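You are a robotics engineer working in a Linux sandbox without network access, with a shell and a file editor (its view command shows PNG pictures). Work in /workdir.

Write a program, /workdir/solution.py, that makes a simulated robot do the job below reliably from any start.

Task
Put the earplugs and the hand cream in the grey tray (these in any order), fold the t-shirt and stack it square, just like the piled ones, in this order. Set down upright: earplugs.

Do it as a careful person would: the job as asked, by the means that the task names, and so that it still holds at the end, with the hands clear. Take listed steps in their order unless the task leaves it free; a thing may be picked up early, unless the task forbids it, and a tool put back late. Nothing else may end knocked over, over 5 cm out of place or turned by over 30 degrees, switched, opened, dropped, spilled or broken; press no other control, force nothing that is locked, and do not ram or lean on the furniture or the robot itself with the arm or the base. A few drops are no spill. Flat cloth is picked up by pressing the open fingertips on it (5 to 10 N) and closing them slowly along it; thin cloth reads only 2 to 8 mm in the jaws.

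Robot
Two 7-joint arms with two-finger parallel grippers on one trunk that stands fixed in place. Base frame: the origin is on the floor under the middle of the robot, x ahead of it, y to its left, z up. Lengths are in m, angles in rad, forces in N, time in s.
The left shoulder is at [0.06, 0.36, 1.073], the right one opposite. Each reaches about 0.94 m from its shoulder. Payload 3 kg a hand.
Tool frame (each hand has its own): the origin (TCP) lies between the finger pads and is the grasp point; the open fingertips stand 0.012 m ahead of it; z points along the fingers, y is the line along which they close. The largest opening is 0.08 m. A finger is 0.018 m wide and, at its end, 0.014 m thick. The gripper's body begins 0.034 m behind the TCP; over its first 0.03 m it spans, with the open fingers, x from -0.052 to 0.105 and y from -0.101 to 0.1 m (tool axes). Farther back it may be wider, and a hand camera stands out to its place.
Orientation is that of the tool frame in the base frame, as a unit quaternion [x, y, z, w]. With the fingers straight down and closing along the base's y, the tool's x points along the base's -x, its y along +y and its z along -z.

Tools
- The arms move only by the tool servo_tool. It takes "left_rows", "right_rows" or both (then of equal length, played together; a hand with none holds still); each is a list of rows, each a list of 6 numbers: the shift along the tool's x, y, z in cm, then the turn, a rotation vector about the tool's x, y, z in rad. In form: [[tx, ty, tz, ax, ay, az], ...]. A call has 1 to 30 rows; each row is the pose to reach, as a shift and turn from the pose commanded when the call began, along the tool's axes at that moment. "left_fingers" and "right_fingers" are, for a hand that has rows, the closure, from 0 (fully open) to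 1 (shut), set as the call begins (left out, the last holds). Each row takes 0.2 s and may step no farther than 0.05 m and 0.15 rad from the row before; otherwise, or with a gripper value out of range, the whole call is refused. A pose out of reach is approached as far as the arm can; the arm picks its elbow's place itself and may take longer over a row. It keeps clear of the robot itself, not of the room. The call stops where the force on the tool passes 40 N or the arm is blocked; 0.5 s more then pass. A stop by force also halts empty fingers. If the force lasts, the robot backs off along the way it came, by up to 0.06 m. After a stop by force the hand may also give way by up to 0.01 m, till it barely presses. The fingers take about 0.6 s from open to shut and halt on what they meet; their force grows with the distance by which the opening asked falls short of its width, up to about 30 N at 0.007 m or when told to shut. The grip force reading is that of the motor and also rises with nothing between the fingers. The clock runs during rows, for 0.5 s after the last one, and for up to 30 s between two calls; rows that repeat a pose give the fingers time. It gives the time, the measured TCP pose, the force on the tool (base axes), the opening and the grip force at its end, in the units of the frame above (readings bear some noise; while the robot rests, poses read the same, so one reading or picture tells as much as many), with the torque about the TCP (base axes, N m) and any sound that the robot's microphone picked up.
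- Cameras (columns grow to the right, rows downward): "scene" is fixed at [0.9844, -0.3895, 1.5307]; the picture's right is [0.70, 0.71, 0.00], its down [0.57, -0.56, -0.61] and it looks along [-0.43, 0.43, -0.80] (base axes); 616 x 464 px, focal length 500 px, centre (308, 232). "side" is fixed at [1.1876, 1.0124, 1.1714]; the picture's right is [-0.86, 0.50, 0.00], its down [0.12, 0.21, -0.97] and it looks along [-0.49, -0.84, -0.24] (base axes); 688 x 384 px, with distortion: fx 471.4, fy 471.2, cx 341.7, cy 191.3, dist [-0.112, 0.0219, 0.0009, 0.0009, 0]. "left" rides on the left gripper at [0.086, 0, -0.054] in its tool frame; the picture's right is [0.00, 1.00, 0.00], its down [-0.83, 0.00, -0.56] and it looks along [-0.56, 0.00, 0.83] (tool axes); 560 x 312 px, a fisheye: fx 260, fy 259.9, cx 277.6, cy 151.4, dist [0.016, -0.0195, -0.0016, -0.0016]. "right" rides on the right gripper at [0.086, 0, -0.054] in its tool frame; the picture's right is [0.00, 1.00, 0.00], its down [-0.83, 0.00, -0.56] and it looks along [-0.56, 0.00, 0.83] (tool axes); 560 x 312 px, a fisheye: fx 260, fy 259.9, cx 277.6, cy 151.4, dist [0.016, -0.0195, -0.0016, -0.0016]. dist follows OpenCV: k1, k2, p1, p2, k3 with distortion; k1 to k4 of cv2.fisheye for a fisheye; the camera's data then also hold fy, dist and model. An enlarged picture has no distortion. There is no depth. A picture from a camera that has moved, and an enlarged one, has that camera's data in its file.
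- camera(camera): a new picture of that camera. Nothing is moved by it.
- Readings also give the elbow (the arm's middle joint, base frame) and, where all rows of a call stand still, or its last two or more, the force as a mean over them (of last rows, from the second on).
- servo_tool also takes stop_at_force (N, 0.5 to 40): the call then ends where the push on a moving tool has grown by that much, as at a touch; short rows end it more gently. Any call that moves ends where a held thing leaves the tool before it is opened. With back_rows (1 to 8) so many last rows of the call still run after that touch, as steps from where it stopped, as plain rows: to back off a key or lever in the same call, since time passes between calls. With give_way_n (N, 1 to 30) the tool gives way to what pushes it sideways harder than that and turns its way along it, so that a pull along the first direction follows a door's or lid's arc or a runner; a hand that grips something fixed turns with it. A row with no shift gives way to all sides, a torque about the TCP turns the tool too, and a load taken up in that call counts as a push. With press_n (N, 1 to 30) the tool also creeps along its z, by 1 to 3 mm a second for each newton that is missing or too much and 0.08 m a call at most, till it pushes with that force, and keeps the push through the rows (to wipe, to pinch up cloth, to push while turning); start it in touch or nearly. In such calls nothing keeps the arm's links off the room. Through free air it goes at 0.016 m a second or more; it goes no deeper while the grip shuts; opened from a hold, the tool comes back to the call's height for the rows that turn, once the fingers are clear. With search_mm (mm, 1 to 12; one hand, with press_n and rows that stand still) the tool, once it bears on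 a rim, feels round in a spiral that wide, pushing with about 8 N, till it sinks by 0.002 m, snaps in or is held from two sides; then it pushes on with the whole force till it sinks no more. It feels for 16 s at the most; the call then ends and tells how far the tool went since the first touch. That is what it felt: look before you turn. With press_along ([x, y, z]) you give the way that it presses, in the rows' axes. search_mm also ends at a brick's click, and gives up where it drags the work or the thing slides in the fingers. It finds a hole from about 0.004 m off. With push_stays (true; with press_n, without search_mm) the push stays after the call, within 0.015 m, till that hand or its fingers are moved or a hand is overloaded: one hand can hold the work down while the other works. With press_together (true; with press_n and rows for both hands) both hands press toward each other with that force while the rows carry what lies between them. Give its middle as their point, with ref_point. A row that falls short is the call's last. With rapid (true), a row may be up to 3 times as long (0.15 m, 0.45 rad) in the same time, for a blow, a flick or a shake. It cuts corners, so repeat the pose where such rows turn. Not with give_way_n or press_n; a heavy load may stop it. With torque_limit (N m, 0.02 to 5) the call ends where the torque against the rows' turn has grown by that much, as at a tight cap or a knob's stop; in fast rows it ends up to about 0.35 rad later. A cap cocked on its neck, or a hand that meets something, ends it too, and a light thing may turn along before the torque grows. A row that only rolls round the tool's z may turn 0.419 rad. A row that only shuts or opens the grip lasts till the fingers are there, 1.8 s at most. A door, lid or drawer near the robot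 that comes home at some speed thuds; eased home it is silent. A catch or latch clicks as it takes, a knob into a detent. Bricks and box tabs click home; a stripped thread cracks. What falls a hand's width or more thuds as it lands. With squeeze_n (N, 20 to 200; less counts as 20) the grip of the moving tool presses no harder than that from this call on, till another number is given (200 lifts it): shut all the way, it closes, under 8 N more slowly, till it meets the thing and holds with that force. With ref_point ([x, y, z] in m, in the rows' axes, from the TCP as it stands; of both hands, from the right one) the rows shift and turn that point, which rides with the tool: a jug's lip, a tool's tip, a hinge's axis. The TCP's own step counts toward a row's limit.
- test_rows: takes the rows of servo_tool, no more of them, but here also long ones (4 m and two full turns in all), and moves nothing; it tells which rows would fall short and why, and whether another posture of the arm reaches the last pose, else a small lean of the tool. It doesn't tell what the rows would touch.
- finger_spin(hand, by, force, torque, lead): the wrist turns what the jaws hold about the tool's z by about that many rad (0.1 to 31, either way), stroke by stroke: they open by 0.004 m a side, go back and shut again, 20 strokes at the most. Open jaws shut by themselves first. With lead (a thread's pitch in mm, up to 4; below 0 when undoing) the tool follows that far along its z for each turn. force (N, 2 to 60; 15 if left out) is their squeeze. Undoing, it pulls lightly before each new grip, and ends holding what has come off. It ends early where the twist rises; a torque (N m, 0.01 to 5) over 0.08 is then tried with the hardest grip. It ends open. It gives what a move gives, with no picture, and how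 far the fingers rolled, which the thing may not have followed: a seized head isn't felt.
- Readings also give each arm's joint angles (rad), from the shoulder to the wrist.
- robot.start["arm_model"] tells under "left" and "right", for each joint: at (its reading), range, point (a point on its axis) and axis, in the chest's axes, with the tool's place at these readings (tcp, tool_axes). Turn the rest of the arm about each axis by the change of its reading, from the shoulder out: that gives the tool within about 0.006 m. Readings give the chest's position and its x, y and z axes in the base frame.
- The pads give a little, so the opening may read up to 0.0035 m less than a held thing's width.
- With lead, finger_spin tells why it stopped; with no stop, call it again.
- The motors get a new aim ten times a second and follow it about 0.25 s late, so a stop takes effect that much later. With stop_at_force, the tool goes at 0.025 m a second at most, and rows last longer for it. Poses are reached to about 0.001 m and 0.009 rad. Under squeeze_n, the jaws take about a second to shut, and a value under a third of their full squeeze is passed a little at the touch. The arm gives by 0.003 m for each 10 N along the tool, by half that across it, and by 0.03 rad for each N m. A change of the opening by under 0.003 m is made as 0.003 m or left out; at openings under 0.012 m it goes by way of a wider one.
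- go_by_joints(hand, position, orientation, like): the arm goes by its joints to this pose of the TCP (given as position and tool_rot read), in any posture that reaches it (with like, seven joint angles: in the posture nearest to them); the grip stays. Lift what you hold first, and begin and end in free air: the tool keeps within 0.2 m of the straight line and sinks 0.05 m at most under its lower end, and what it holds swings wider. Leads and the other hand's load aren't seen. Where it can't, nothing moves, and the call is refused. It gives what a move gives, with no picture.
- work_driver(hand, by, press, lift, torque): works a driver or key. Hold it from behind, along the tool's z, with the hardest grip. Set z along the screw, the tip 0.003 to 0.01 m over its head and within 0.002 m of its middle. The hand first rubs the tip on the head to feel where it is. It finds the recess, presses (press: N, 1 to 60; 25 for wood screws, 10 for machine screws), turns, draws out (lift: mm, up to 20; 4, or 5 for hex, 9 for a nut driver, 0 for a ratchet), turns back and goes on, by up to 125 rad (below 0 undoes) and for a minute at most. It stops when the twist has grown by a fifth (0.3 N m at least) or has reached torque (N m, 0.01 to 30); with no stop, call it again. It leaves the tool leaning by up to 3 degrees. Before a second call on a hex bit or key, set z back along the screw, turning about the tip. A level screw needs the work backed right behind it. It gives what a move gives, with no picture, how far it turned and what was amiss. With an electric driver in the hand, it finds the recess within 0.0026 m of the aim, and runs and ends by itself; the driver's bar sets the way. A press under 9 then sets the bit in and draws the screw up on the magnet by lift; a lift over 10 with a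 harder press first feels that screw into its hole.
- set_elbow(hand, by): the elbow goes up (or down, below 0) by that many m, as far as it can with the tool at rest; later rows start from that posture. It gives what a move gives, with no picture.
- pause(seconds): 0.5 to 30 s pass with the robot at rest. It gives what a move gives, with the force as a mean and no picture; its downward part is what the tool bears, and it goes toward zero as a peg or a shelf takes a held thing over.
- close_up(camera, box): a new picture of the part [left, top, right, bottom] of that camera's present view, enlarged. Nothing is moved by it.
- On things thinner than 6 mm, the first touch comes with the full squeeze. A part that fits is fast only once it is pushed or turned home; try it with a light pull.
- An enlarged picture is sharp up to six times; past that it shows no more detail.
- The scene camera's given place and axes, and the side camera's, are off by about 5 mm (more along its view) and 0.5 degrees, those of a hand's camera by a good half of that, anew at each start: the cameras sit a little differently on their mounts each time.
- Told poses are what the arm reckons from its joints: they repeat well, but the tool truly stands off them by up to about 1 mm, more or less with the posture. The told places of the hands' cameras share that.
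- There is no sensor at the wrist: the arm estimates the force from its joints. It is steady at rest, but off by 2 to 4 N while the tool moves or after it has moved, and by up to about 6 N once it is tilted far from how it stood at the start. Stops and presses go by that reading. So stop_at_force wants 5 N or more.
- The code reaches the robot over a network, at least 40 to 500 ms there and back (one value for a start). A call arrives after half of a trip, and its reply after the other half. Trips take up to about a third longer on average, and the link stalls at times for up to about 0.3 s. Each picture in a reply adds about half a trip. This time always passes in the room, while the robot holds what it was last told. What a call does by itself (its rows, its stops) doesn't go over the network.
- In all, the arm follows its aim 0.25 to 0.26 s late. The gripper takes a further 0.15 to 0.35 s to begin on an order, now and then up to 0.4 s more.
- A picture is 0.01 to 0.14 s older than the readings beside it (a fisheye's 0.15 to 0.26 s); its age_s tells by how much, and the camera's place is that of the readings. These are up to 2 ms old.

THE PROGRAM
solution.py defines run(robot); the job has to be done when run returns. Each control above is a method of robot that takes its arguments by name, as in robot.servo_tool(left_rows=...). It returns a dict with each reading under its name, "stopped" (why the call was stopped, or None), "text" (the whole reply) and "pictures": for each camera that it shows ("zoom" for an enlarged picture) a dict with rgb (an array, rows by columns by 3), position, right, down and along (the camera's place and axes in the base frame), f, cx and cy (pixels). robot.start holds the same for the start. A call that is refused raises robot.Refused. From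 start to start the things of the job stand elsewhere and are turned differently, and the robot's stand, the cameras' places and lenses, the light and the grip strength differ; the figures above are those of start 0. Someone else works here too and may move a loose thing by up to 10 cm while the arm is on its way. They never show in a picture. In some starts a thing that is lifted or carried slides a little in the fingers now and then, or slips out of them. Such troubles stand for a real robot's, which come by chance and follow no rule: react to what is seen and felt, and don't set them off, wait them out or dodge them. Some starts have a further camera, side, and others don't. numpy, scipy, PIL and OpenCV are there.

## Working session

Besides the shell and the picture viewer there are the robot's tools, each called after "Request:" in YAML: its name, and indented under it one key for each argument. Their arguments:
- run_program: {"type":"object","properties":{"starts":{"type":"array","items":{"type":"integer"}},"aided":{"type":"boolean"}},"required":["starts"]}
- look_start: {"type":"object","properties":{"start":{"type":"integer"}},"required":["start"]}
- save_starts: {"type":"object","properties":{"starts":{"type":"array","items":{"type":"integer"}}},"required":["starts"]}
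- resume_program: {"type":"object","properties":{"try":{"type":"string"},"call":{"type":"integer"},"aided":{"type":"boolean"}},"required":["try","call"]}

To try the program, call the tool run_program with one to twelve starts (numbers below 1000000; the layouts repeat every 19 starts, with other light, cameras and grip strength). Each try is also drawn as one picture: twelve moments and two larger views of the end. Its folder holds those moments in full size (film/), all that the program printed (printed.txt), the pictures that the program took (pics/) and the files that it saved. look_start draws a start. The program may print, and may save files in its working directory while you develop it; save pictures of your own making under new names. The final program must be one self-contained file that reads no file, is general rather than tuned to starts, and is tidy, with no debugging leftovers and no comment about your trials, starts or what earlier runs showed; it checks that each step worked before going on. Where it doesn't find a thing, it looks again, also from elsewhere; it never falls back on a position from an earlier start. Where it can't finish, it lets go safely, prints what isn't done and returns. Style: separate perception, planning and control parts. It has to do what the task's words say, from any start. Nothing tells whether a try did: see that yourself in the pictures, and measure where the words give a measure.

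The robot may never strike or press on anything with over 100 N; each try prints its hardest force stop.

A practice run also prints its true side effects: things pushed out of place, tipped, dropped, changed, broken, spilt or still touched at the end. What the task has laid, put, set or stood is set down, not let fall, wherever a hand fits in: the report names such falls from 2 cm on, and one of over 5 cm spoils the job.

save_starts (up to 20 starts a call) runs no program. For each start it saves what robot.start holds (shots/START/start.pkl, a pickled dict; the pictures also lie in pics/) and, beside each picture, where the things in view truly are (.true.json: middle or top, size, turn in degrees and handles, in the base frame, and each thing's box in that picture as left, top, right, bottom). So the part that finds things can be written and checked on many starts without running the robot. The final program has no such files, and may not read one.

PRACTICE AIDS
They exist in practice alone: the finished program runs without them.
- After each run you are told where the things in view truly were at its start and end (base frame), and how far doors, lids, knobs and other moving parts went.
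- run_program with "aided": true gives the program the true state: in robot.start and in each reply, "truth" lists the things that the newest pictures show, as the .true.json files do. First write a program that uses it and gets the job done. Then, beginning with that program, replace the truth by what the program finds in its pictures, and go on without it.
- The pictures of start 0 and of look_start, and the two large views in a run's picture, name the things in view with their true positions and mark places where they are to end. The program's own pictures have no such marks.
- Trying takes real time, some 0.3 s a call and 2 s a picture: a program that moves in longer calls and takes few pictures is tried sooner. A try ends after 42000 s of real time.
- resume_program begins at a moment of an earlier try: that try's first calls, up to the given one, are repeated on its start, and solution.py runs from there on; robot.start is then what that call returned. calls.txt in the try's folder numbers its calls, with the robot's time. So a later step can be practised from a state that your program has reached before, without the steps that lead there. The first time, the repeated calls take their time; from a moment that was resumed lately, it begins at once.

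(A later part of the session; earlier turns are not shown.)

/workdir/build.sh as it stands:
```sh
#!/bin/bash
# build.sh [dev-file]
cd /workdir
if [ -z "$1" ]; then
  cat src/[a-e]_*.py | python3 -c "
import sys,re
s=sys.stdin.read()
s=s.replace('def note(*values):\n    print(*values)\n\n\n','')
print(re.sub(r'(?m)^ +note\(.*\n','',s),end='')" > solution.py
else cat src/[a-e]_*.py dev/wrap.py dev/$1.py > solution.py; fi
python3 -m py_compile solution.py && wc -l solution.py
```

Request:
run_program:
  starts: [217,218,227,230,236,238,240,243,258,266,267,269]
  aided: true

```text
start 217: the program ran to its end; ended at 482 s after 219 calls; force stops 0; side effects: none; picture: runs/098_start217/film.png
truly, at the start (base frame, m): earplugs middle [0.728, 0.065, 0.763], turned 14.0 degrees; grey tray top [0.764, 0.245, 0.744], turned -97.0 degrees; hand cream middle [0.634, 0.041, 0.755], turned 178.0 degrees; work t-shirt middle [0.79, -0.241, 0.757], its own corners (two of the hem, then the upper outer ends) [[0.758, -0.388, 0.742], [0.78, -0.382, 0.741], [0.596, -0.181, 0.741], [0.687, -0.274, 0.746]], the middle of its top edge [0.854, 0.012, 0.746], 32% lying open; grey tray middle [0.764, 0.245, 0.752], turned -97.0 degrees
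truly, at the end (base frame, m): earplugs middle [0.8, 0.23, 0.767], turned 48.0 degrees; grey tray top [0.762, 0.239, 0.744], turned -97.0 degrees; hand cream middle [0.739, 0.236, 0.759], turned -158.0 degrees; work t-shirt middle [0.807, -0.688, 0.791], its own corners (two of the hem, then the upper outer ends) [[0.933, -0.699, 0.782], [0.922, -0.727, 0.786], [0.846, -0.62, 0.789], [0.91, -0.749, 0.78]], the middle of its top edge [0.984, -0.681, 0.781], 27% lying open; grey tray middle [0.762, 0.239, 0.752], turned -97.0 degrees; folded work t-shirt middle [0.816, -0.684, 0.769], turned -87.0 degrees; folded work t-shirt middle [0.822, -0.69, 0.749], turned -90.0 degrees

start 218: the program ran to its end; ended at 428 s after 204 calls; force stops 0; side effects: none; picture: runs/098_start218/film.png
truly, at the start (base frame, m): earplugs middle [0.639, -0.041, 0.763], turned 42.0 degrees; grey tray top [0.81, 0.223, 0.744], turned -118.0 degrees; hand cream middle [0.771, 0.093, 0.755], turned -168.0 degrees; work t-shirt middle [0.79, -0.291, 0.757], its own corners (two of the hem, then the upper outer ends) [[0.758, -0.438, 0.742], [0.78, -0.432, 0.741], [0.596, -0.231, 0.741], [0.687, -0.324, 0.746]], the middle of its top edge [0.854, -0.038, 0.746], 32% lying open; grey tray middle [0.81, 0.223, 0.752], turned -118.0 degrees
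truly, at the end (base frame, m): earplugs middle [0.841, 0.192, 0.767], turned 45.0 degrees; grey tray top [0.808, 0.216, 0.744], turned -118.0 degrees; hand cream middle [0.789, 0.221, 0.759], turned -166.0 degrees; work t-shirt middle [0.815, -0.726, 0.791], its own corners (two of the hem, then the upper outer ends) [[0.962, -0.723, 0.781], [0.952, -0.746, 0.781], [0.845, -0.655, 0.789], [0.89, -0.787, 0.79]], the middle of its top edge [0.994, -0.712, 0.781], 27% lying open; grey tray middle [0.808, 0.216, 0.752], turned -118.0 degrees; folded work t-shirt middle [0.823, -0.722, 0.769], turned -86.0 degrees

start 227: the program ran to its end; ended at 398 s after 207 calls; force stops 0; side effects: none; picture: runs/098_start227/film.png
truly, at the start (base frame, m): earplugs middle [0.61, 0.075, 0.763], turned -83.0 degrees; grey tray top [0.771, 0.18, 0.744], turned -99.0 degrees; hand cream middle [0.618, -0.027, 0.755], turned 0.0 degrees; work t-shirt middle [0.79, -0.291, 0.757], its own corners (two of the hem, then the upper outer ends) [[0.758, -0.438, 0.742], [0.78, -0.432, 0.741], [0.596, -0.231, 0.741], [0.687, -0.324, 0.746]], the middle of its top edge [0.854, -0.038, 0.746], 32% lying open; grey tray middle [0.771, 0.18, 0.752], turned -99.0 degrees
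truly, at the end (base frame, m): earplugs middle [0.811, 0.168, 0.767], turned -78.0 degrees; grey tray top [0.77, 0.176, 0.744], turned -99.0 degrees; hand cream middle [0.75, 0.177, 0.759], turned 7.0 degrees; work t-shirt middle [0.752, -0.719, 0.79], its own corners (two of the hem, then the upper outer ends) [[0.892, -0.734, 0.781], [0.888, -0.739, 0.785], [0.786, -0.647, 0.789], [0.836, -0.794, 0.78]], the middle of its top edge [0.925, -0.722, 0.781], 26% lying open; grey tray middle [0.77, 0.176, 0.752], turned -99.0 degrees; folded work t-shirt middle [0.768, -0.713, 0.769], turned -92.0 degrees; folded work t-shirt middle [0.775, -0.724, 0.749], turned -96.0 degrees

start 230: the program ran to its end; ended at 452 s after 215 calls; force stops 0; side effects: none; picture: runs/098_start230/film.png
truly, at the start (base frame, m): earplugs middle [0.732, 0.127, 0.763], turned -65.0 degrees; grey tray top [0.722, 0.231, 0.744], turned -95.0 degrees; hand cream middle [0.617, -0.008, 0.755], turned -104.0 degrees; work t-shirt middle [0.79, -0.241, 0.757], its own corners (two of the hem, then the upper outer ends) [[0.758, -0.388, 0.742], [0.78, -0.382, 0.741], [0.596, -0.181, 0.741], [0.687, -0.274, 0.746]], the middle of its top edge [0.854, 0.012, 0.746], 32% lying open; grey tray middle [0.722, 0.231, 0.752], turned -95.0 degrees
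truly, at the end (base frame, m): earplugs middle [0.76, 0.221, 0.767], turned 5.0 degrees; grey tray top [0.721, 0.229, 0.744], turned -95.0 degrees; hand cream middle [0.701, 0.23, 0.759], turned -125.0 degrees; work t-shirt middle [0.784, -0.674, 0.791], its own corners (two of the hem, then the upper outer ends) [[0.901, -0.674, 0.781], [0.933, -0.699, 0.781], [0.819, -0.601, 0.79], [0.843, -0.704, 0.791]], the middle of its top edge [0.964, -0.651, 0.781], 28% lying open; grey tray middle [0.721, 0.229, 0.752], turned -95.0 degrees; folded work t-shirt middle [0.79, -0.665, 0.769], turned -83.0 degrees; folded work t-shirt middle [0.797, -0.665, 0.749], turned -87.0 degrees

start 236: the program ran to its end; ended at 390 s after 196 calls; force stops 0; side effects: none; picture: runs/098_start236/film.png
truly, at the start (base frame, m): earplugs middle [0.728, 0.065, 0.763], turned 14.0 degrees; grey tray top [0.764, 0.245, 0.744], turned -97.0 degrees; hand cream middle [0.634, 0.041, 0.755], turned 178.0 degrees; work t-shirt middle [0.79, -0.241, 0.757], its own corners (two of the hem, then the upper outer ends) [[0.758, -0.388, 0.742], [0.78, -0.382, 0.741], [0.596, -0.181, 0.741], [0.687, -0.274, 0.746]], the middle of its top edge [0.854, 0.012, 0.746], 32% lying open; grey tray middle [0.764, 0.245, 0.752], turned -97.0 degrees
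truly, at the end (base frame, m): earplugs middle [0.795, 0.234, 0.767], turned 51.0 degrees; grey tray top [0.759, 0.241, 0.744], turned -97.0 degrees; hand cream middle [0.736, 0.243, 0.759], turned -158.0 degrees; work t-shirt middle [0.801, -0.676, 0.792], its own corners (two of the hem, then the upper outer ends) [[0.954, -0.655, 0.781], [0.946, -0.703, 0.781], [0.827, -0.611, 0.789], [0.86, -0.73, 0.781]], the middle of its top edge [0.97, -0.654, 0.781], 26% lying open; grey tray middle [0.759, 0.241, 0.752], turned -97.0 degrees; folded work t-shirt middle [0.82, -0.67, 0.769], turned -86.0 degrees; folded work t-shirt middle [0.826, -0.675, 0.749], turned -88.0 degrees

start 238: the program ran to its end; ended at 449 s after 212 calls; force stops 0; side effects: none; picture: runs/098_start238/film.png
truly, at the start (base frame, m): earplugs middle [0.613, 0.059, 0.763], turned 1.0 degrees; grey tray top [0.754, 0.183, 0.744], turned -96.0 degrees; hand cream middle [0.765, 0.05, 0.755], turned 58.0 degrees; work t-shirt middle [0.79, -0.291, 0.757], its own corners (two of the hem, then the upper outer ends) [[0.758, -0.438, 0.742], [0.78, -0.432, 0.741], [0.596, -0.231, 0.741], [0.687, -0.324, 0.746]], the middle of its top edge [0.854, -0.038, 0.746], 32% lying open; grey tray middle [0.754, 0.183, 0.752], turned -96.0 degrees
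truly, at the end (base frame, m): earplugs middle [0.795, 0.174, 0.767], turned -5.0 degrees; grey tray top [0.753, 0.18, 0.744], turned -96.0 degrees; hand cream middle [0.733, 0.179, 0.759], turned 52.0 degrees; work t-shirt middle [0.793, -0.696, 0.79], its own corners (two of the hem, then the upper outer ends) [[0.926, -0.712, 0.785], [0.934, -0.741, 0.78], [0.847, -0.629, 0.789], [0.857, -0.765, 0.785]], the middle of its top edge [0.965, -0.708, 0.781], 27% lying open; grey tray middle [0.753, 0.18, 0.752], turned -96.0 degrees; folded work t-shirt middle [0.806, -0.69, 0.769], turned -93.0 degrees; folded work t-shirt middle [0.812, -0.703, 0.749], turned -96.0 degrees

start 240: the program ran to its end; ended at 470 s after 209 calls; force stops 0; side effects: none; picture: runs/098_start240/film.png
truly, at the start (base frame, m): earplugs middle [0.597, 0.07, 0.763], turned -34.0 degrees; grey tray top [0.658, 0.227, 0.744], turned -78.0 degrees; hand cream middle [0.678, 0.067, 0.755], turned 160.0 degrees; work t-shirt middle [0.79, -0.241, 0.757], its own corners (two of the hem, then the upper outer ends) [[0.758, -0.388, 0.742], [0.78, -0.382, 0.741], [0.596, -0.181, 0.741], [0.687, -0.274, 0.746]], the middle of its top edge [0.854, 0.012, 0.746], 32% lying open; grey tray middle [0.658, 0.227, 0.752], turned -78.0 degrees
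truly, at the end (base frame, m): earplugs middle [0.695, 0.231, 0.767], turned -37.0 degrees; grey tray top [0.656, 0.224, 0.744], turned -78.0 degrees; hand cream middle [0.639, 0.219, 0.759], turned 126.0 degrees; work t-shirt middle [0.823, -0.657, 0.791], its own corners (two of the hem, then the upper outer ends) [[0.973, -0.662, 0.781], [0.961, -0.694, 0.792], [0.868, -0.58, 0.789], [0.902, -0.723, 0.782]], the middle of its top edge [0.996, -0.665, 0.781], 26% lying open; grey tray middle [0.656, 0.224, 0.752], turned -78.0 degrees; folded work t-shirt middle [0.835, -0.649, 0.769], turned -89.0 degrees

start 243: the program ran to its end; ended at 484 s after 220 calls; force stops 0; side effects: none; picture: runs/098_start243/film.png
truly, at the start (base frame, m): earplugs middle [0.6, 0.183, 0.763], turned -35.0 degrees; grey tray top [0.792, 0.315, 0.744], turned -79.0 degrees; hand cream middle [0.726, 0.167, 0.755], turned 162.0 degrees; work t-shirt middle [0.79, -0.191, 0.757], its own corners (two of the hem, then the upper outer ends) [[0.758, -0.338, 0.742], [0.78, -0.332, 0.741], [0.596, -0.131, 0.741], [0.687, -0.224, 0.746]], the middle of its top edge [0.854, 0.062, 0.746], 32% lying open; grey tray middle [0.792, 0.315, 0.752], turned -79.0 degrees
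truly, at the end (base frame, m): earplugs middle [0.832, 0.324, 0.767], turned -39.0 degrees; grey tray top [0.791, 0.309, 0.744], turned -79.0 degrees; hand cream middle [0.775, 0.305, 0.759], turned 158.0 degrees; work t-shirt middle [0.771, -0.614, 0.791], its own corners (two of the hem, then the upper outer ends) [[0.896, -0.618, 0.781], [0.905, -0.625, 0.781], [0.804, -0.552, 0.792], [0.847, -0.665, 0.781]], the middle of its top edge [0.948, -0.598, 0.781], 28% lying open; grey tray middle [0.791, 0.309, 0.752], turned -79.0 degrees; folded work t-shirt middle [0.782, -0.604, 0.769], turned -85.0 degrees; folded work t-shirt middle [0.787, -0.607, 0.749], turned -88.0 degrees

start 258: the program ran to its end; ended at 474 s after 217 calls; force stops 0; side effects: none; picture: runs/098_start258/film.png
truly, at the start (base frame, m): earplugs middle [0.61, 0.093, 0.763], turned 175.0 degrees; grey tray top [0.767, 0.255, 0.744], turned -93.0 degrees; hand cream middle [0.782, 0.097, 0.755], turned -66.0 degrees; work t-shirt middle [0.79, -0.241, 0.757], its own corners (two of the hem, then the upper outer ends) [[0.758, -0.388, 0.742], [0.78, -0.382, 0.741], [0.596, -0.181, 0.741], [0.687, -0.274, 0.746]], the middle of its top edge [0.854, 0.012, 0.746], 32% lying open; grey tray middle [0.767, 0.255, 0.752], turned -93.0 degrees
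truly, at the end (base frame, m): earplugs middle [0.811, 0.252, 0.767], turned 170.0 degrees; grey tray top [0.766, 0.252, 0.744], turned -94.0 degrees; hand cream middle [0.759, 0.255, 0.759], turned -50.0 degrees; work t-shirt middle [0.812, -0.656, 0.792], its own corners (two of the hem, then the upper outer ends) [[0.952, -0.651, 0.781], [0.958, -0.693, 0.784], [0.845, -0.59, 0.791], [0.854, -0.725, 0.783]], the middle of its top edge [0.974, -0.676, 0.783], 26% lying open; grey tray middle [0.766, 0.252, 0.752], turned -94.0 degrees; folded work t-shirt middle [0.83, -0.652, 0.769], turned -95.0 degrees; folded work t-shirt middle [0.835, -0.666, 0.749], turned -98.0 degrees
An attempt to move the hand cream failed: a move was stopped: stopped in row 10 (left hand): the held thing left the tool; the commanded pose is now the measured one.

start 266: the program ran to its end; ended at 458 s after 209 calls; force stops 0; side effects: none; picture: runs/098_start266/film.png
truly, at the start (base frame, m): earplugs middle [0.654, -0.022, 0.763], turned -98.0 degrees; grey tray top [0.703, 0.239, 0.744], turned -80.0 degrees; hand cream middle [0.748, 0.084, 0.755], turned -23.0 degrees; work t-shirt middle [0.79, -0.241, 0.757], its own corners (two of the hem, then the upper outer ends) [[0.758, -0.388, 0.742], [0.78, -0.382, 0.741], [0.596, -0.181, 0.741], [0.687, -0.274, 0.746]], the middle of its top edge [0.854, 0.012, 0.746], 32% lying open; grey tray middle [0.703, 0.239, 0.752], turned -80.0 degrees
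truly, at the end (base frame, m): earplugs middle [0.741, 0.254, 0.767], turned -44.0 degrees; grey tray top [0.699, 0.237, 0.744], turned -80.0 degrees; hand cream middle [0.682, 0.233, 0.759], turned -28.0 degrees; work t-shirt middle [0.764, -0.641, 0.79], its own corners (two of the hem, then the upper outer ends) [[0.907, -0.655, 0.781], [0.893, -0.664, 0.781], [0.8, -0.575, 0.788], [0.826, -0.72, 0.78]], the middle of its top edge [0.946, -0.658, 0.781], 27% lying open; grey tray middle [0.699, 0.237, 0.752], turned -80.0 degrees; folded work t-shirt middle [0.777, -0.647, 0.769], turned -96.0 degrees; folded work t-shirt middle [0.782, -0.66, 0.749], turned -99.0 degrees

start 267: the program ran to its end; ended at 426 s after 206 calls; force stops 0; side effects: none; picture: runs/098_start267/film.png
truly, at the start (base frame, m): earplugs middle [0.695, 0.133, 0.763], turned 73.0 degrees; grey tray top [0.749, 0.291, 0.744], turned -111.0 degrees; hand cream middle [0.826, 0.143, 0.755], turned -92.0 degrees; work t-shirt middle [0.79, -0.191, 0.757], its own corners (two of the hem, then the upper outer ends) [[0.758, -0.338, 0.742], [0.78, -0.332, 0.741], [0.596, -0.131, 0.741], [0.687, -0.224, 0.746]], the middle of its top edge [0.854, 0.062, 0.746], 32% lying open; grey tray middle [0.749, 0.291, 0.752], turned -111.0 degrees
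truly, at the end (base frame, m): earplugs middle [0.793, 0.274, 0.767], turned 66.0 degrees; grey tray top [0.749, 0.284, 0.744], turned -112.0 degrees; hand cream middle [0.733, 0.287, 0.759], turned -129.0 degrees; work t-shirt middle [0.837, -0.591, 0.79], its own corners (two of the hem, then the upper outer ends) [[0.989, -0.604, 0.781], [0.983, -0.622, 0.781], [0.874, -0.521, 0.789], [0.896, -0.66, 0.78]], the middle of its top edge [1.008, -0.596, 0.781], 26% lying open; grey tray middle [0.749, 0.284, 0.752], turned -112.0 degrees; folded work t-shirt middle [0.844, -0.588, 0.769], turned -92.0 degrees

start 269: the program ran to its end; ended at 412 s after 197 calls; force stops 0; side effects: none; picture: runs/098_start269/film.png
truly, at the start (base frame, m): earplugs middle [0.603, -0.047, 0.763], turned -114.0 degrees; grey tray top [0.799, 0.187, 0.744], turned -117.0 degrees; hand cream middle [0.71, 0.01, 0.755], turned 18.0 degrees; work t-shirt middle [0.79, -0.291, 0.757], its own corners (two of the hem, then the upper outer ends) [[0.758, -0.438, 0.742], [0.78, -0.432, 0.741], [0.596, -0.231, 0.741], [0.687, -0.324, 0.746]], the middle of its top edge [0.854, -0.038, 0.746], 32% lying open
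truly, at the end (base frame, m): earplugs middle [0.829, 0.16, 0.767], turned -112.0 degrees; grey tray top [0.794, 0.182, 0.744], turned -117.0 degrees; hand cream middle [0.773, 0.187, 0.759], turned -39.0 degrees; work t-shirt middle [0.802, -0.713, 0.795], its own corners (two of the hem, then the upper outer ends) [[0.907, -0.761, 0.786], [0.902, -0.731, 0.802], [0.833, -0.648, 0.788], [0.884, -0.745, 0.78]], the middle of its top edge [0.989, -0.699, 0.781], 27% lying open; grey tray middle [0.794, 0.182, 0.752], turned -117.0 degrees; folded work t-shirt middle [0.824, -0.71, 0.769], turned -85.0 degrees; folded work t-shirt middle [0.829, -0.713, 0.749], turned -87.0 degrees
```

```bash
cd /workdir; ls -d runs/098*; G=0.8 python3 dev/pv.py 098 217,218,227,230,236,238,240,243,258,266,267,269 lies_square,0.795 0; cp v/o.png v/p.png; G=0.8 python3 dev/pv.py 098 217,218,227,230,236,238,240,243,258,266,267,269 lies_square,0.795 -1; grep -E 'PRINT|STOP' runs/098_*/log.txt | grep -v -E 'lower|survey' | cut -c1-220
```

```text
runs/098_start217
runs/098_start218
runs/098_start227
runs/098_start230
runs/098_start236
runs/098_start238
runs/098_start240
runs/098_start243
runs/098_start258
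runs/098_start266
runs/098_start267
runs/098_start269
runs/098_start258/log.txt:[25] put_in_tray<fill_tray<dev 10 t=39.0 w=4611 | l 0.748,0.255,0.801 F-1,-0,-2 o14.8 g0 q-0.1,0.8,0.2,1.6,-0.2,0.8,-1.3 STOP stopped in row 10 (left hand): the held thing left the tool; the com
runs/098_start258/log.txt:   PRINT An attempt to move the hand cream failed: a move was stopped: stopped in row 10 (left hand): the held thing left the tool; the commanded pose is now the measured one.
```

View /workdir/v/p.png

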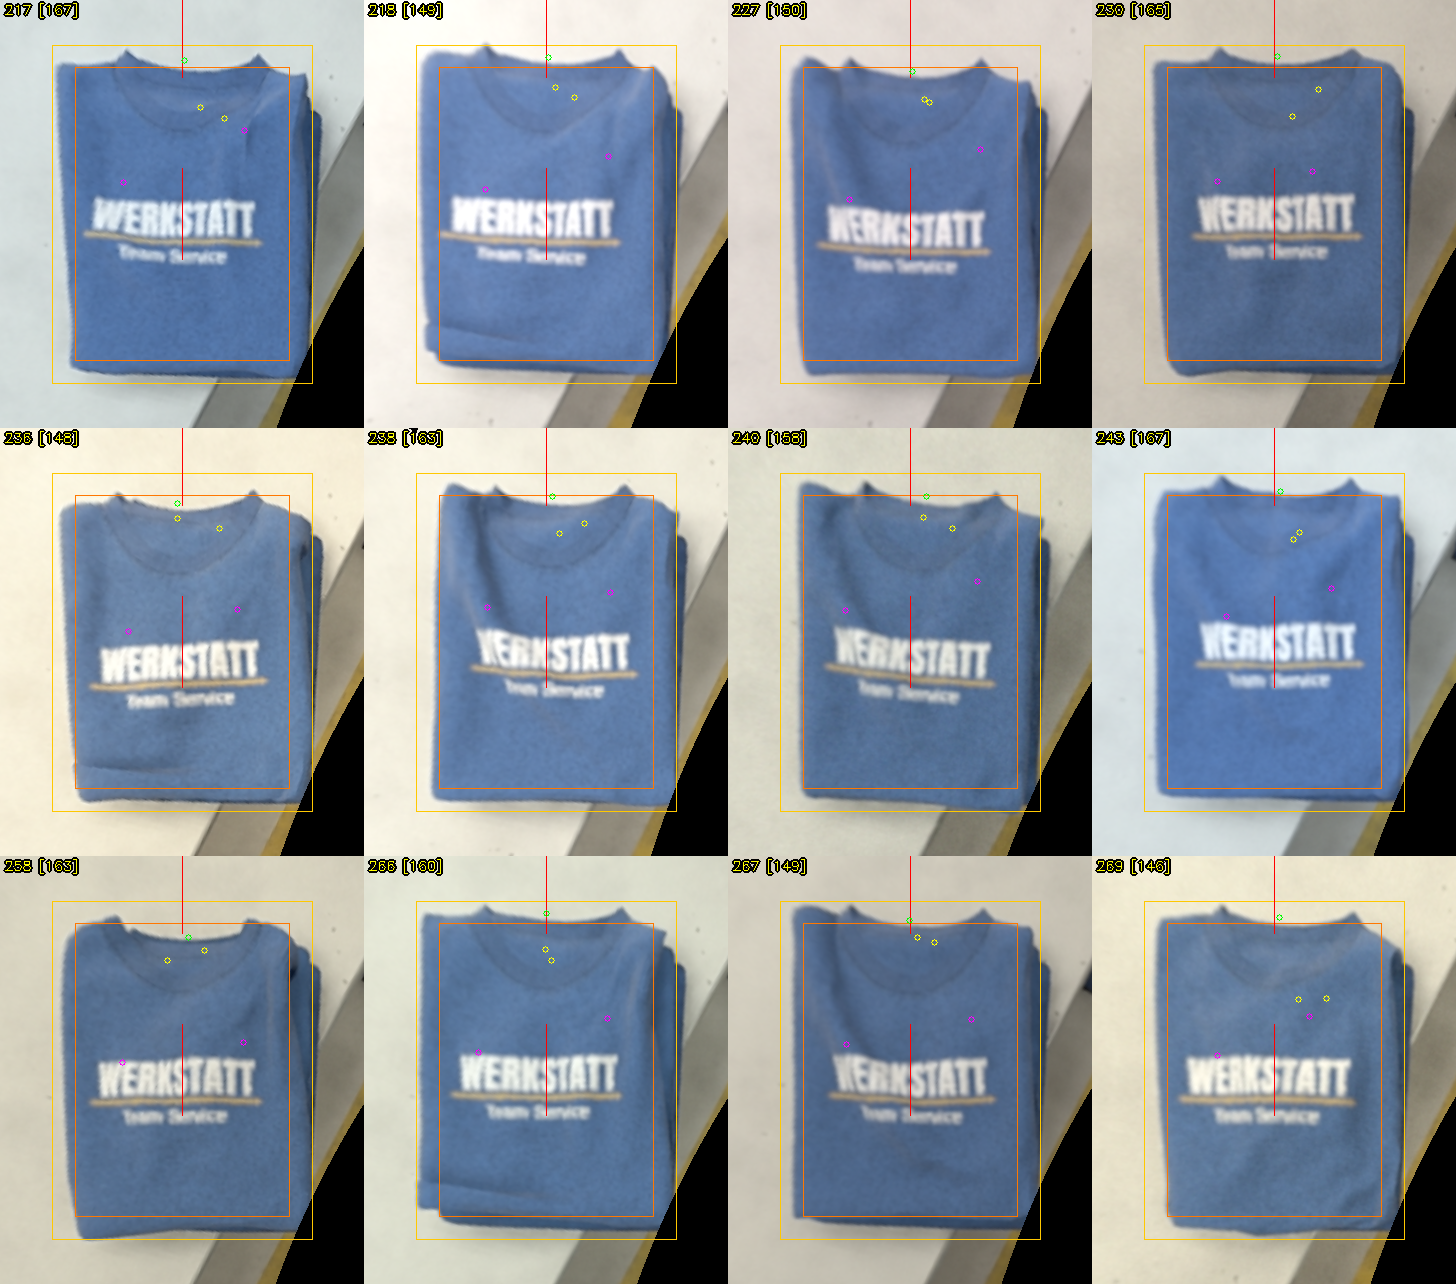

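View /workdir/v/o.png

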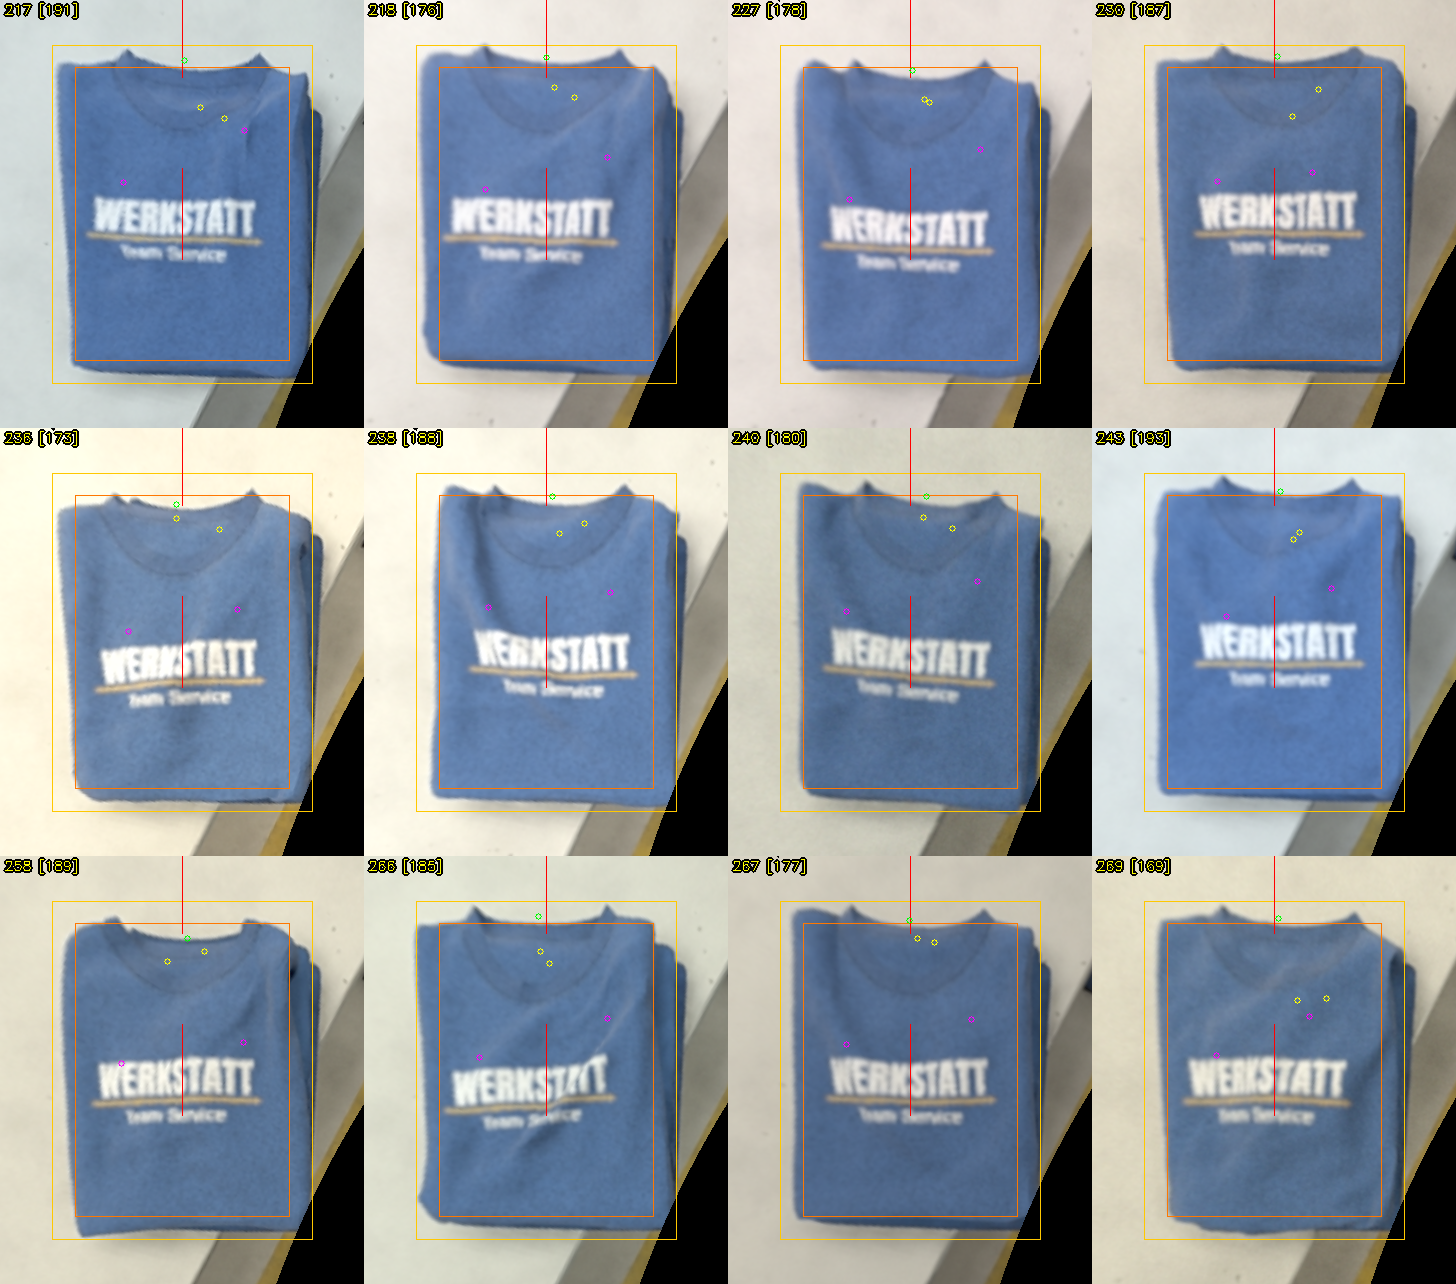

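```bash
cd /workdir; cat dev/sz.py | head -30; python3 dev/sz.py 098; echo; python3 dev/sz.py 082; cat dev/sc.py
```

```text
#!/usr/bin/env python3
# sz.py RUN... : halved state and final outline (pile's true frame), cm
exec(open('/workdir/dev/see.py').read())
for run in sys.argv[1:]:
  A=[]
  for d in sorted(glob.glob(f'/workdir/runs/{run}_start*'),key=lambda d:int(d.split('start')[-1])):
    s=d.split('start')[-1]; pile=None; half=[]; fin=None
    for p,f,l,T,st in calls(run,s,'see_half|see_pile|lies_square'):
        if 'pile' in T: pile=T['pile']
        if 'see_half' in l: half.append(p); TH=T
        if 'lies_square' in l: fin=(p,pile)
    if not fin: continue
    b=st['bench']; o=cloth_outlines(half[-2:],b,0.004,pile=st['pile'])[0]; lg=find_print(half[-2:],o,0.75); y=lg.centre[1]
    tip=[o[abs(o[:,1]-y-k*0.08)<0.03,0].min() for k in (1,-1)]; fold=[o[abs(o[:,1]-y-k*0.13)<0.006,0].max() for k in (1,-1)]
    p,pile=fin; pl=Place(pile[:2],pile[3]+90)
    ol=lambda h:local(pl,cloth_outlines([p],b,h,Grid.around(pl.centre,0.3,0.002))[0])
    a1,_=ol(0.043); a2,c2=ol(0.055)
    r=100*np.array([*(lg.centre[0]-np.array(tip)),*(np.array(fold)-lg.centre[0]),np.mean(tip),a1.max(),a2[c2>0.06].min(),a2[c2<-0.06].min(),a1.max()-a2.min(),c2.max(),c2.min(),np.ptp(c2)]); A.append(r)
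    fm=lambda r:'half: print-tips %.1f %.1f fold-print %.1f %.1f tipx %.1f | final top %.1f bottom %.1f %.1f LEN %.1f  left %.1f right %.1f WID %.1f'%tuple(r)
    print(s,fm(r))
  print('av',fm(np.mean(A,0))); print('sd',fm(np.std(A,0)))
217 half: print-tips 19.8 19.2 fold-print 16.8 16.8 tipx 51.5 | final top 18.6 bottom -17.4 -18.0 LEN 36.6  left 13.6 right -15.4 WID 28.9
218 half: print-tips 21.6 20.8 fold-print 15.2 16.6 tipx 52.2 | final top 18.9 bottom -16.9 -17.6 LEN 36.5  left 13.7 right -14.9 WID 28.7
227 half: print-tips 21.1 20.5 fold-print 14.7 16.1 tipx 51.9 | final top 17.2 bottom -17.0 -18.0 LEN 35.2  left 12.3 right -15.3 WID 27.6
230 half: print-tips 19.0 19.4 fold-print 17.2 16.8 tipx 51.6 | final top 18.8 bottom -17.1 -17.4 LEN 36.2  left 12.8 right -15.6 WID 28.3
236 half: print-tips 20.5 20.5 fold-print 14.9 15.5 tipx 52.0 | final top 17.1 bottom -17.3 -17.6 LEN 34.7  left 13.4 right -15.4 WID 28.8
238 half: print-tips 20.2 20.0 fold-print 16.0 16.0 tipx 52.1 | final top 17.7 bottom -17.3 -18.1 LEN 35.8  left 12.5 right -15.4 WID 27.8
240 half: print-tips 21.3 21.1 fold-print 15.5 15.7 tipx 52.3 | final top 18.0 bottom -17.2 -18.7 LEN 36.7  left 12.2 right -15.3 WID 27.5
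243 half: print-tips 19.9 19.9 fold-print 16.1 16.5 tipx 52.4 | final top 18.6 bottom -16.7 -17.5 LEN 36.1  left 13.1 right -15.4 WID 28.5
258 half: print-tips 18.9 16.5 fold-print 16.3 16.3 tipx 55.6 | final top 17.3 bottom -18.2 -17.7 LEN 35.5  left 13.0 right -15.1 WID 28.2
266 half: print-tips 21.2 21.0 fold-print 15.6 16.0 tipx 52.3 | final top 18.5 bottom -17.1 -17.6 LEN 36.1  left 14.2 right -15.4 WID 29.6
267 half: print-tips 21.0 20.6 fold-print 15.6 15.2 tipx 53.6 | final top 18.4 bottom -16.9 -17.5 LEN 35.9  left 12.8 right -15.3 WID 28.0
269 half: print-tips 21.1 20.7 fold-print 15.5 15.5 tipx 53.0 | final top 18.2 bottom -17.5 -17.6 LEN 36.2  left 12.6 right -15.5 WID 28.1
av half: print-tips 20.5 20.0 fold-print 15.8 16.1 tipx 52.5 | final top 18.1 bottom -17.2 -17.8 LEN 36.0  left 13.0 right -15.3 WID 28.3
sd half: print-tips 0.9 1.2 fold-print 0.7 0.5 tipx 1.1 | final top 0.6 bottom 0.4 0.4 LEN 0.6  left 0.6 right 0.2 WID 0.6

224 half: print-tips 21.1 21.1 fold-print 15.5 16.1 tipx 52.2 | final top 18.4 bottom -17.1 -17.7 LEN 36.2  left 13.7 right -15.3 WID 29.0
227 half: print-tips 20.3 19.7 fold-print 15.5 16.3 tipx 52.1 | final top 17.3 bottom -18.0 -18.1 LEN 35.5  left 14.5 right -15.2 WID 29.7
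230 half: print-tips 21.4 20.8 fold-print 15.4 15.8 tipx 52.3 | final top 18.5 bottom -16.8 -17.4 LEN 35.9  left 12.9 right -15.6 WID 28.5
236 half: print-tips 20.6 20.6 fold-print 15.2 16.2 tipx 51.8 | final top 17.5 bottom -17.3 -17.6 LEN 35.1  left 13.3 right -15.5 WID 28.7
237 half: print-tips 20.4 20.4 fold-print 16.6 16.0 tipx 52.6 | final top 18.3 bottom -17.1 -17.8 LEN 36.2  left 12.8 right -15.6 WID 28.4
238 half: print-tips 21.2 20.8 fold-print 15.4 15.4 tipx 52.8 | final top 18.1 bottom -17.0 -17.4 LEN 35.5  left 12.9 right -15.7 WID 28.6
239 half: print-tips 20.0 19.8 fold-print 16.6 16.0 tipx 51.9 | final top 17.5 bottom -18.4 -17.8 LEN 35.9  left 13.6 right -15.6 WID 29.2
240 half: print-tips 20.3 20.1 fold-print 15.7 15.5 tipx 52.9 | final top 17.1 bottom -18.0 -17.9 LEN 35.1  left 14.1 right -15.0 WID 29.2
241 half: print-tips 20.3 20.1 fold-print 16.3 15.9 tipx 52.1 | final top 18.5 bottom -18.1 -17.6 LEN 36.6  left 13.4 right -15.3 WID 28.7
242 half: print-tips 20.8 20.2 fold-print 15.4 15.0 tipx 52.7 | final top 17.5 bottom -17.5 -17.7 LEN 35.2  left 13.5 right -15.6 WID 29.2
243 half: print-tips 21.0 21.0 fold-print 16.0 16.0 tipx 52.4 | final top 18.7 bottom -16.9 -17.6 LEN 36.3  left 13.8 right -15.4 WID 29.1
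244 half: print-tips 20.4 20.2 fold-print 16.0 16.0 tipx 52.1 | final top 17.1 bottom -18.0 -18.2 LEN 35.3  left 13.0 right -15.6 WID 28.6
av half: print-tips 20.7 20.4 fold-print 15.8 15.8 tipx 52.3 | final top 17.9 bottom -17.5 -17.8 LEN 35.7  left 13.5 right -15.5 WID 28.9
sd half: print-tips 0.4 0.4 fold-print 0.5 0.4 tipx 0.3 | final top 0.6 bottom 0.5 0.2 LEN 0.5  left 0.5 right 0.2 WID 0.4
import sys,glob,json,cv2,numpy as np
ims=[]
for s in sys.argv[2].split(','):
    for f in sorted(glob.glob(f'/workdir/runs/{sys.argv[1]}_start{s}/pics/*_scene.png'))[1:]:
        d=json.load(open(f[:-3]+'json')); q=(np.array([0.64,-0.43,0.79])-d['position'])@np.array([d['right'],d['down'],d['along']]).T
        u,v,r=d['cx']+d['f']*q[0]/q[2],d['cy']+d['f']*q[1]/q[2],d['f']*0.24/q[2]; k=190/r
        im=cv2.warpAffine(cv2.imread(f),np.array([[k,0,190-k*u],[0,k,140-k*v]]),(380,280),flags=cv2.INTER_CUBIC)
        cv2.putText(im,s,(4,14),0,0.5,(0,0,255),1); ims.append(im)
ims+=[0*ims[0]]*(-len(ims)%4)
cv2.imwrite('/workdir/v/m.png',np.vstack([np.hstack(ims[k:k+4]) for k in range(0,len(ims),4)]))
```

```bash
cd /workdir; python3 dev/sc.py 098 227,238,240,267,266,269,218,236; python3 -c "
import cv2,numpy as np
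i=cv2.imread('v/m.png'); cv2.imwrite('v/m.png',(255*(i/255)**0.75).astype(np.uint8))"; for r in 098 082; do for f in runs/${r}_start*/log.txt; do grep 'T hem' $f | tail -1 | grep -o 'top [0-9.]*' | tr '\n' ' '; done; echo; done; grep -E 'take_crease|fold_onto' runs/098_start269/log.txt | grep -v STATE | sed -E 's/ q[-0-9.,]+//g' | cut -c1-170
```

```text
top 0.819 top 0.813 top 0.815 top 0.813 top 0.825 top 0.817 top 0.815 top 0.814 top 0.823 top 0.817 top 0.817 top 0.829 
top 0.815 top 0.821 top 0.818 top 0.818 top 0.815 top 0.817 top 0.822 top 0.822 top 0.816 top 0.817 top 0.82 top 0.815 
[129] take_crease<fold_onto_pile<stack_shirt 15 t=256.4 w=6860 | l 0.868,0.187,0.841 F0,1,-0 o79.8 g0 | r 0.592,-0.059,0.880 F-1,-1,1 o79.6 g0
[133] take_crease<fold_onto_pile<stack_shirt 4 t=264.0 w=6996 | l 0.863,0.186,0.788 F1,-2,-0 o3.7 g24
[134] gets_to<take_crease<fold_onto_pile 6 t=265.8 w=7026 | r 0.627,0.180,0.816 F-0,-1,-1 o79.6 g0
[138] fold_onto_pile<stack_shirt<dev 22 t=280.0 w=7321 | l 0.635,0.006,1.381 F2,-2,-2 o3.7 g24 | r 0.609,-0.243,1.373 F1,0,-3 o6.2 g5
[139] fold_onto_pile<stack_shirt<dev 13 t=283.3 w=7390 | l 0.495,-0.391,1.335 F5,-4,-1 o3.7 g24 | r 0.601,-0.614,1.327 F-1,2,-3 o6.0 g5
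[140] fold_onto_pile<stack_shirt<dev 17 t=288.2 w=7493 | l 0.759,-0.223,1.070 F4,-3,-1 o3.7 g24 | r 0.853,-0.453,1.055 F-0,-1,-3 o6.0 g5
[141] fold_onto_pile<stack_shirt<dev 12 t=292.1 w=7588 | l 0.472,-0.351,0.816 F1,-2,0 o3.7 g24 | r 0.595,-0.568,0.817 F-0,-1,-0 o4.8 g24
[142] set_fingers<release<fold_onto_pile 1 t=293.6 w=7626 | l 0.472,-0.351,0.816 F1,-1,0 o39.6 g0 | r 0.595,-0.568,0.817 F-0,-2,-1 o39.8 g0
[143] release<fold_onto_pile<stack_shirt 2 t=294.6 w=7648 | l 0.455,-0.339,0.894 F0,-2,-1 o39.6 g0 | r 0.578,-0.556,0.896 F-1,-2,-3 o39.8 g0
[144] fold_onto_pile<stack_shirt<dev 9 t=297.1 w=7651 | l 0.501,0.199,1.103 F-0,0,0 o79.6 g0 | r 0.521,-0.430,1.152 F-0,-2,-3 o79.8 g0
```

View /workdir/v/m.png

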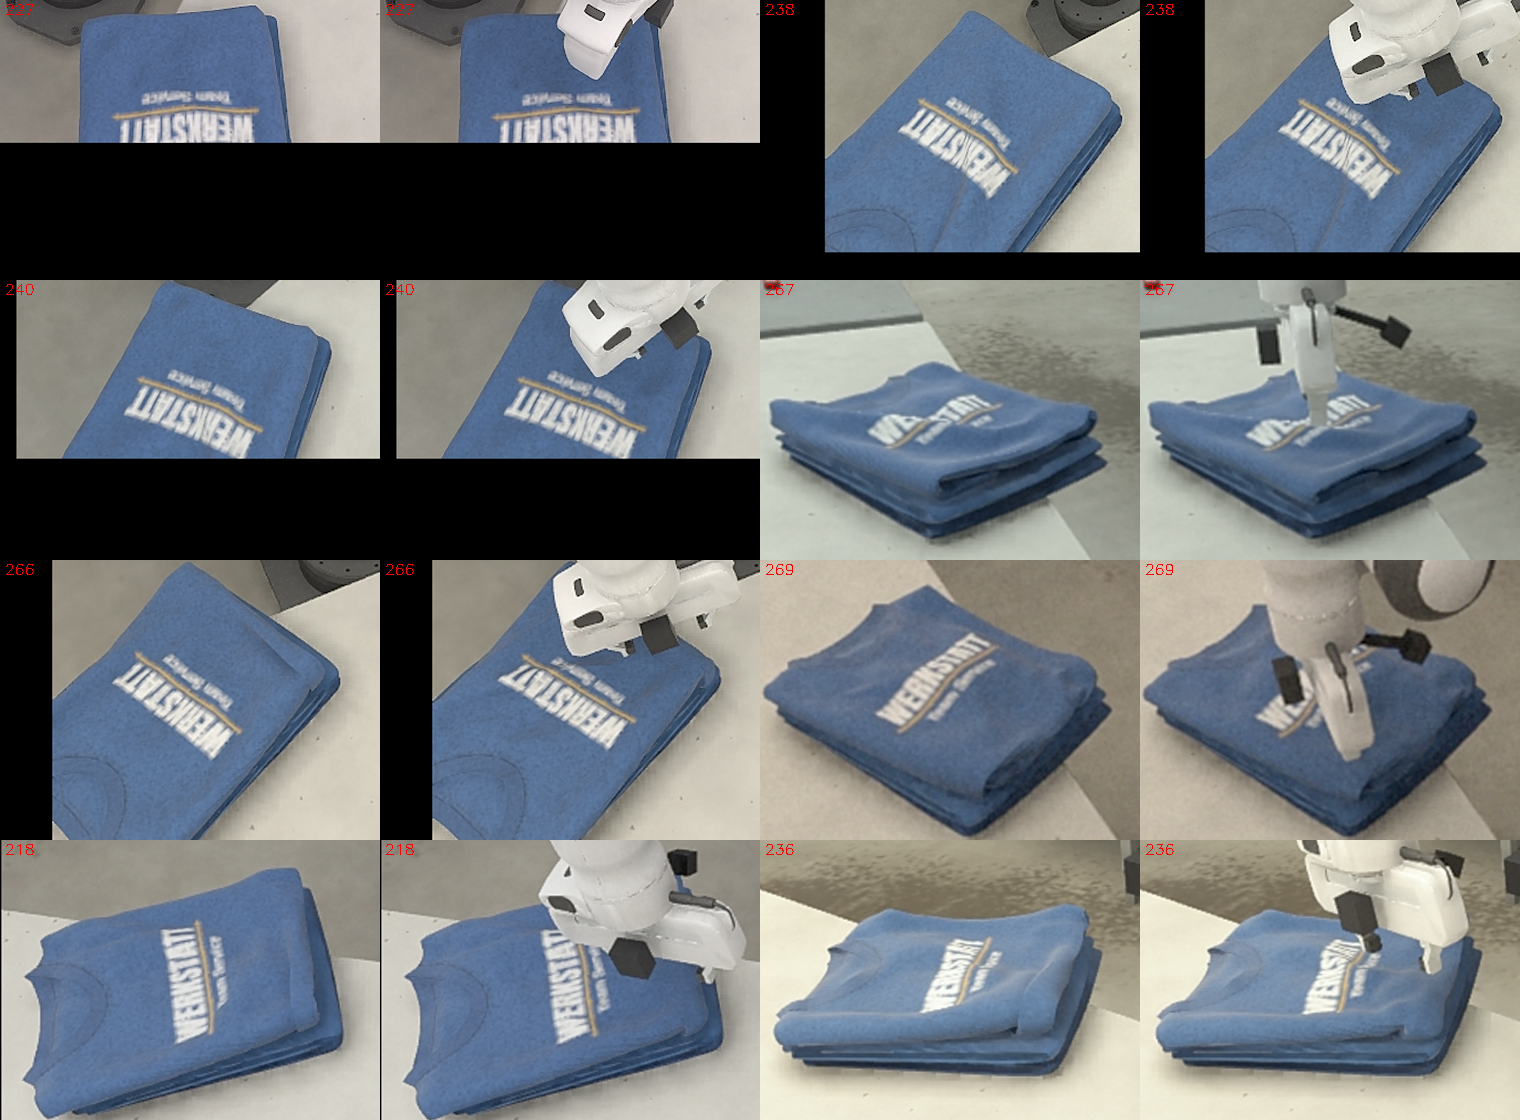

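```bash
cd /workdir; rm -rf src_v13; cp -r src src_v13; ./build.sh; cp solution.py solution_v13.py; diff solution_v12.py solution.py; grep -n -E 'note\(|open\(|truth' solution.py; awk 'length>120' solution.py | wc -l; ls runs | tail -2
```

```text
1397 solution.py
1328,1330c1328,1330
<         def over_pile(tilt, insets, heights):
<             """Each hand so far in from the pile's right edge and so high above its top."""
<             points = spot(pile.place, alongs, np.subtract(insets, pile.width / 2))
---
>         def over_pile(tilt, insets, heights, ahead=0):
>             """Each hand so far in from the pile's right edge and so high above it; both ahead toward its collar."""
>             points = spot(pile.place, alongs + ahead, np.subtract(insets, pile.width / 2))
1334,1335c1334,1336
<         # The doubled lower end, in the left hand, needs more cloth for its creases than the shoulders do.
<         above = over_pile(30, (0.02, 0.025), (0.56, 0.55) - gathered)
---
>         # The sleeve lands first, nearer the collar, and keeps the hanging side stretched while that is
>         # drawn onto the pile; a slack side would roll up at its doubled lower end.
>         above = over_pile(30, (0.02, 0.025), (0.56, 0.55) - gathered, 0.045)
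1337c1338,1340
<         arms.move(Swing(12, "soft", over_pile(20, (0.288, 0.283), (0.28, 0.254) - gathered)))
---
>         arms.move(Swing(4, "start", over_pile(28, (0.04, 0.06), 0.45 - gathered, 0.045)),
>                   Swing(4, "even", over_pile(26, (0.105, 0.125), (0.365, 0.37) - gathered, -0.025)),
>                   Swing(9, "stop", over_pile(20, (0.333, 0.32), (0.294, 0.277) - gathered, 0.005)))
0
098_start267
098_start269
```

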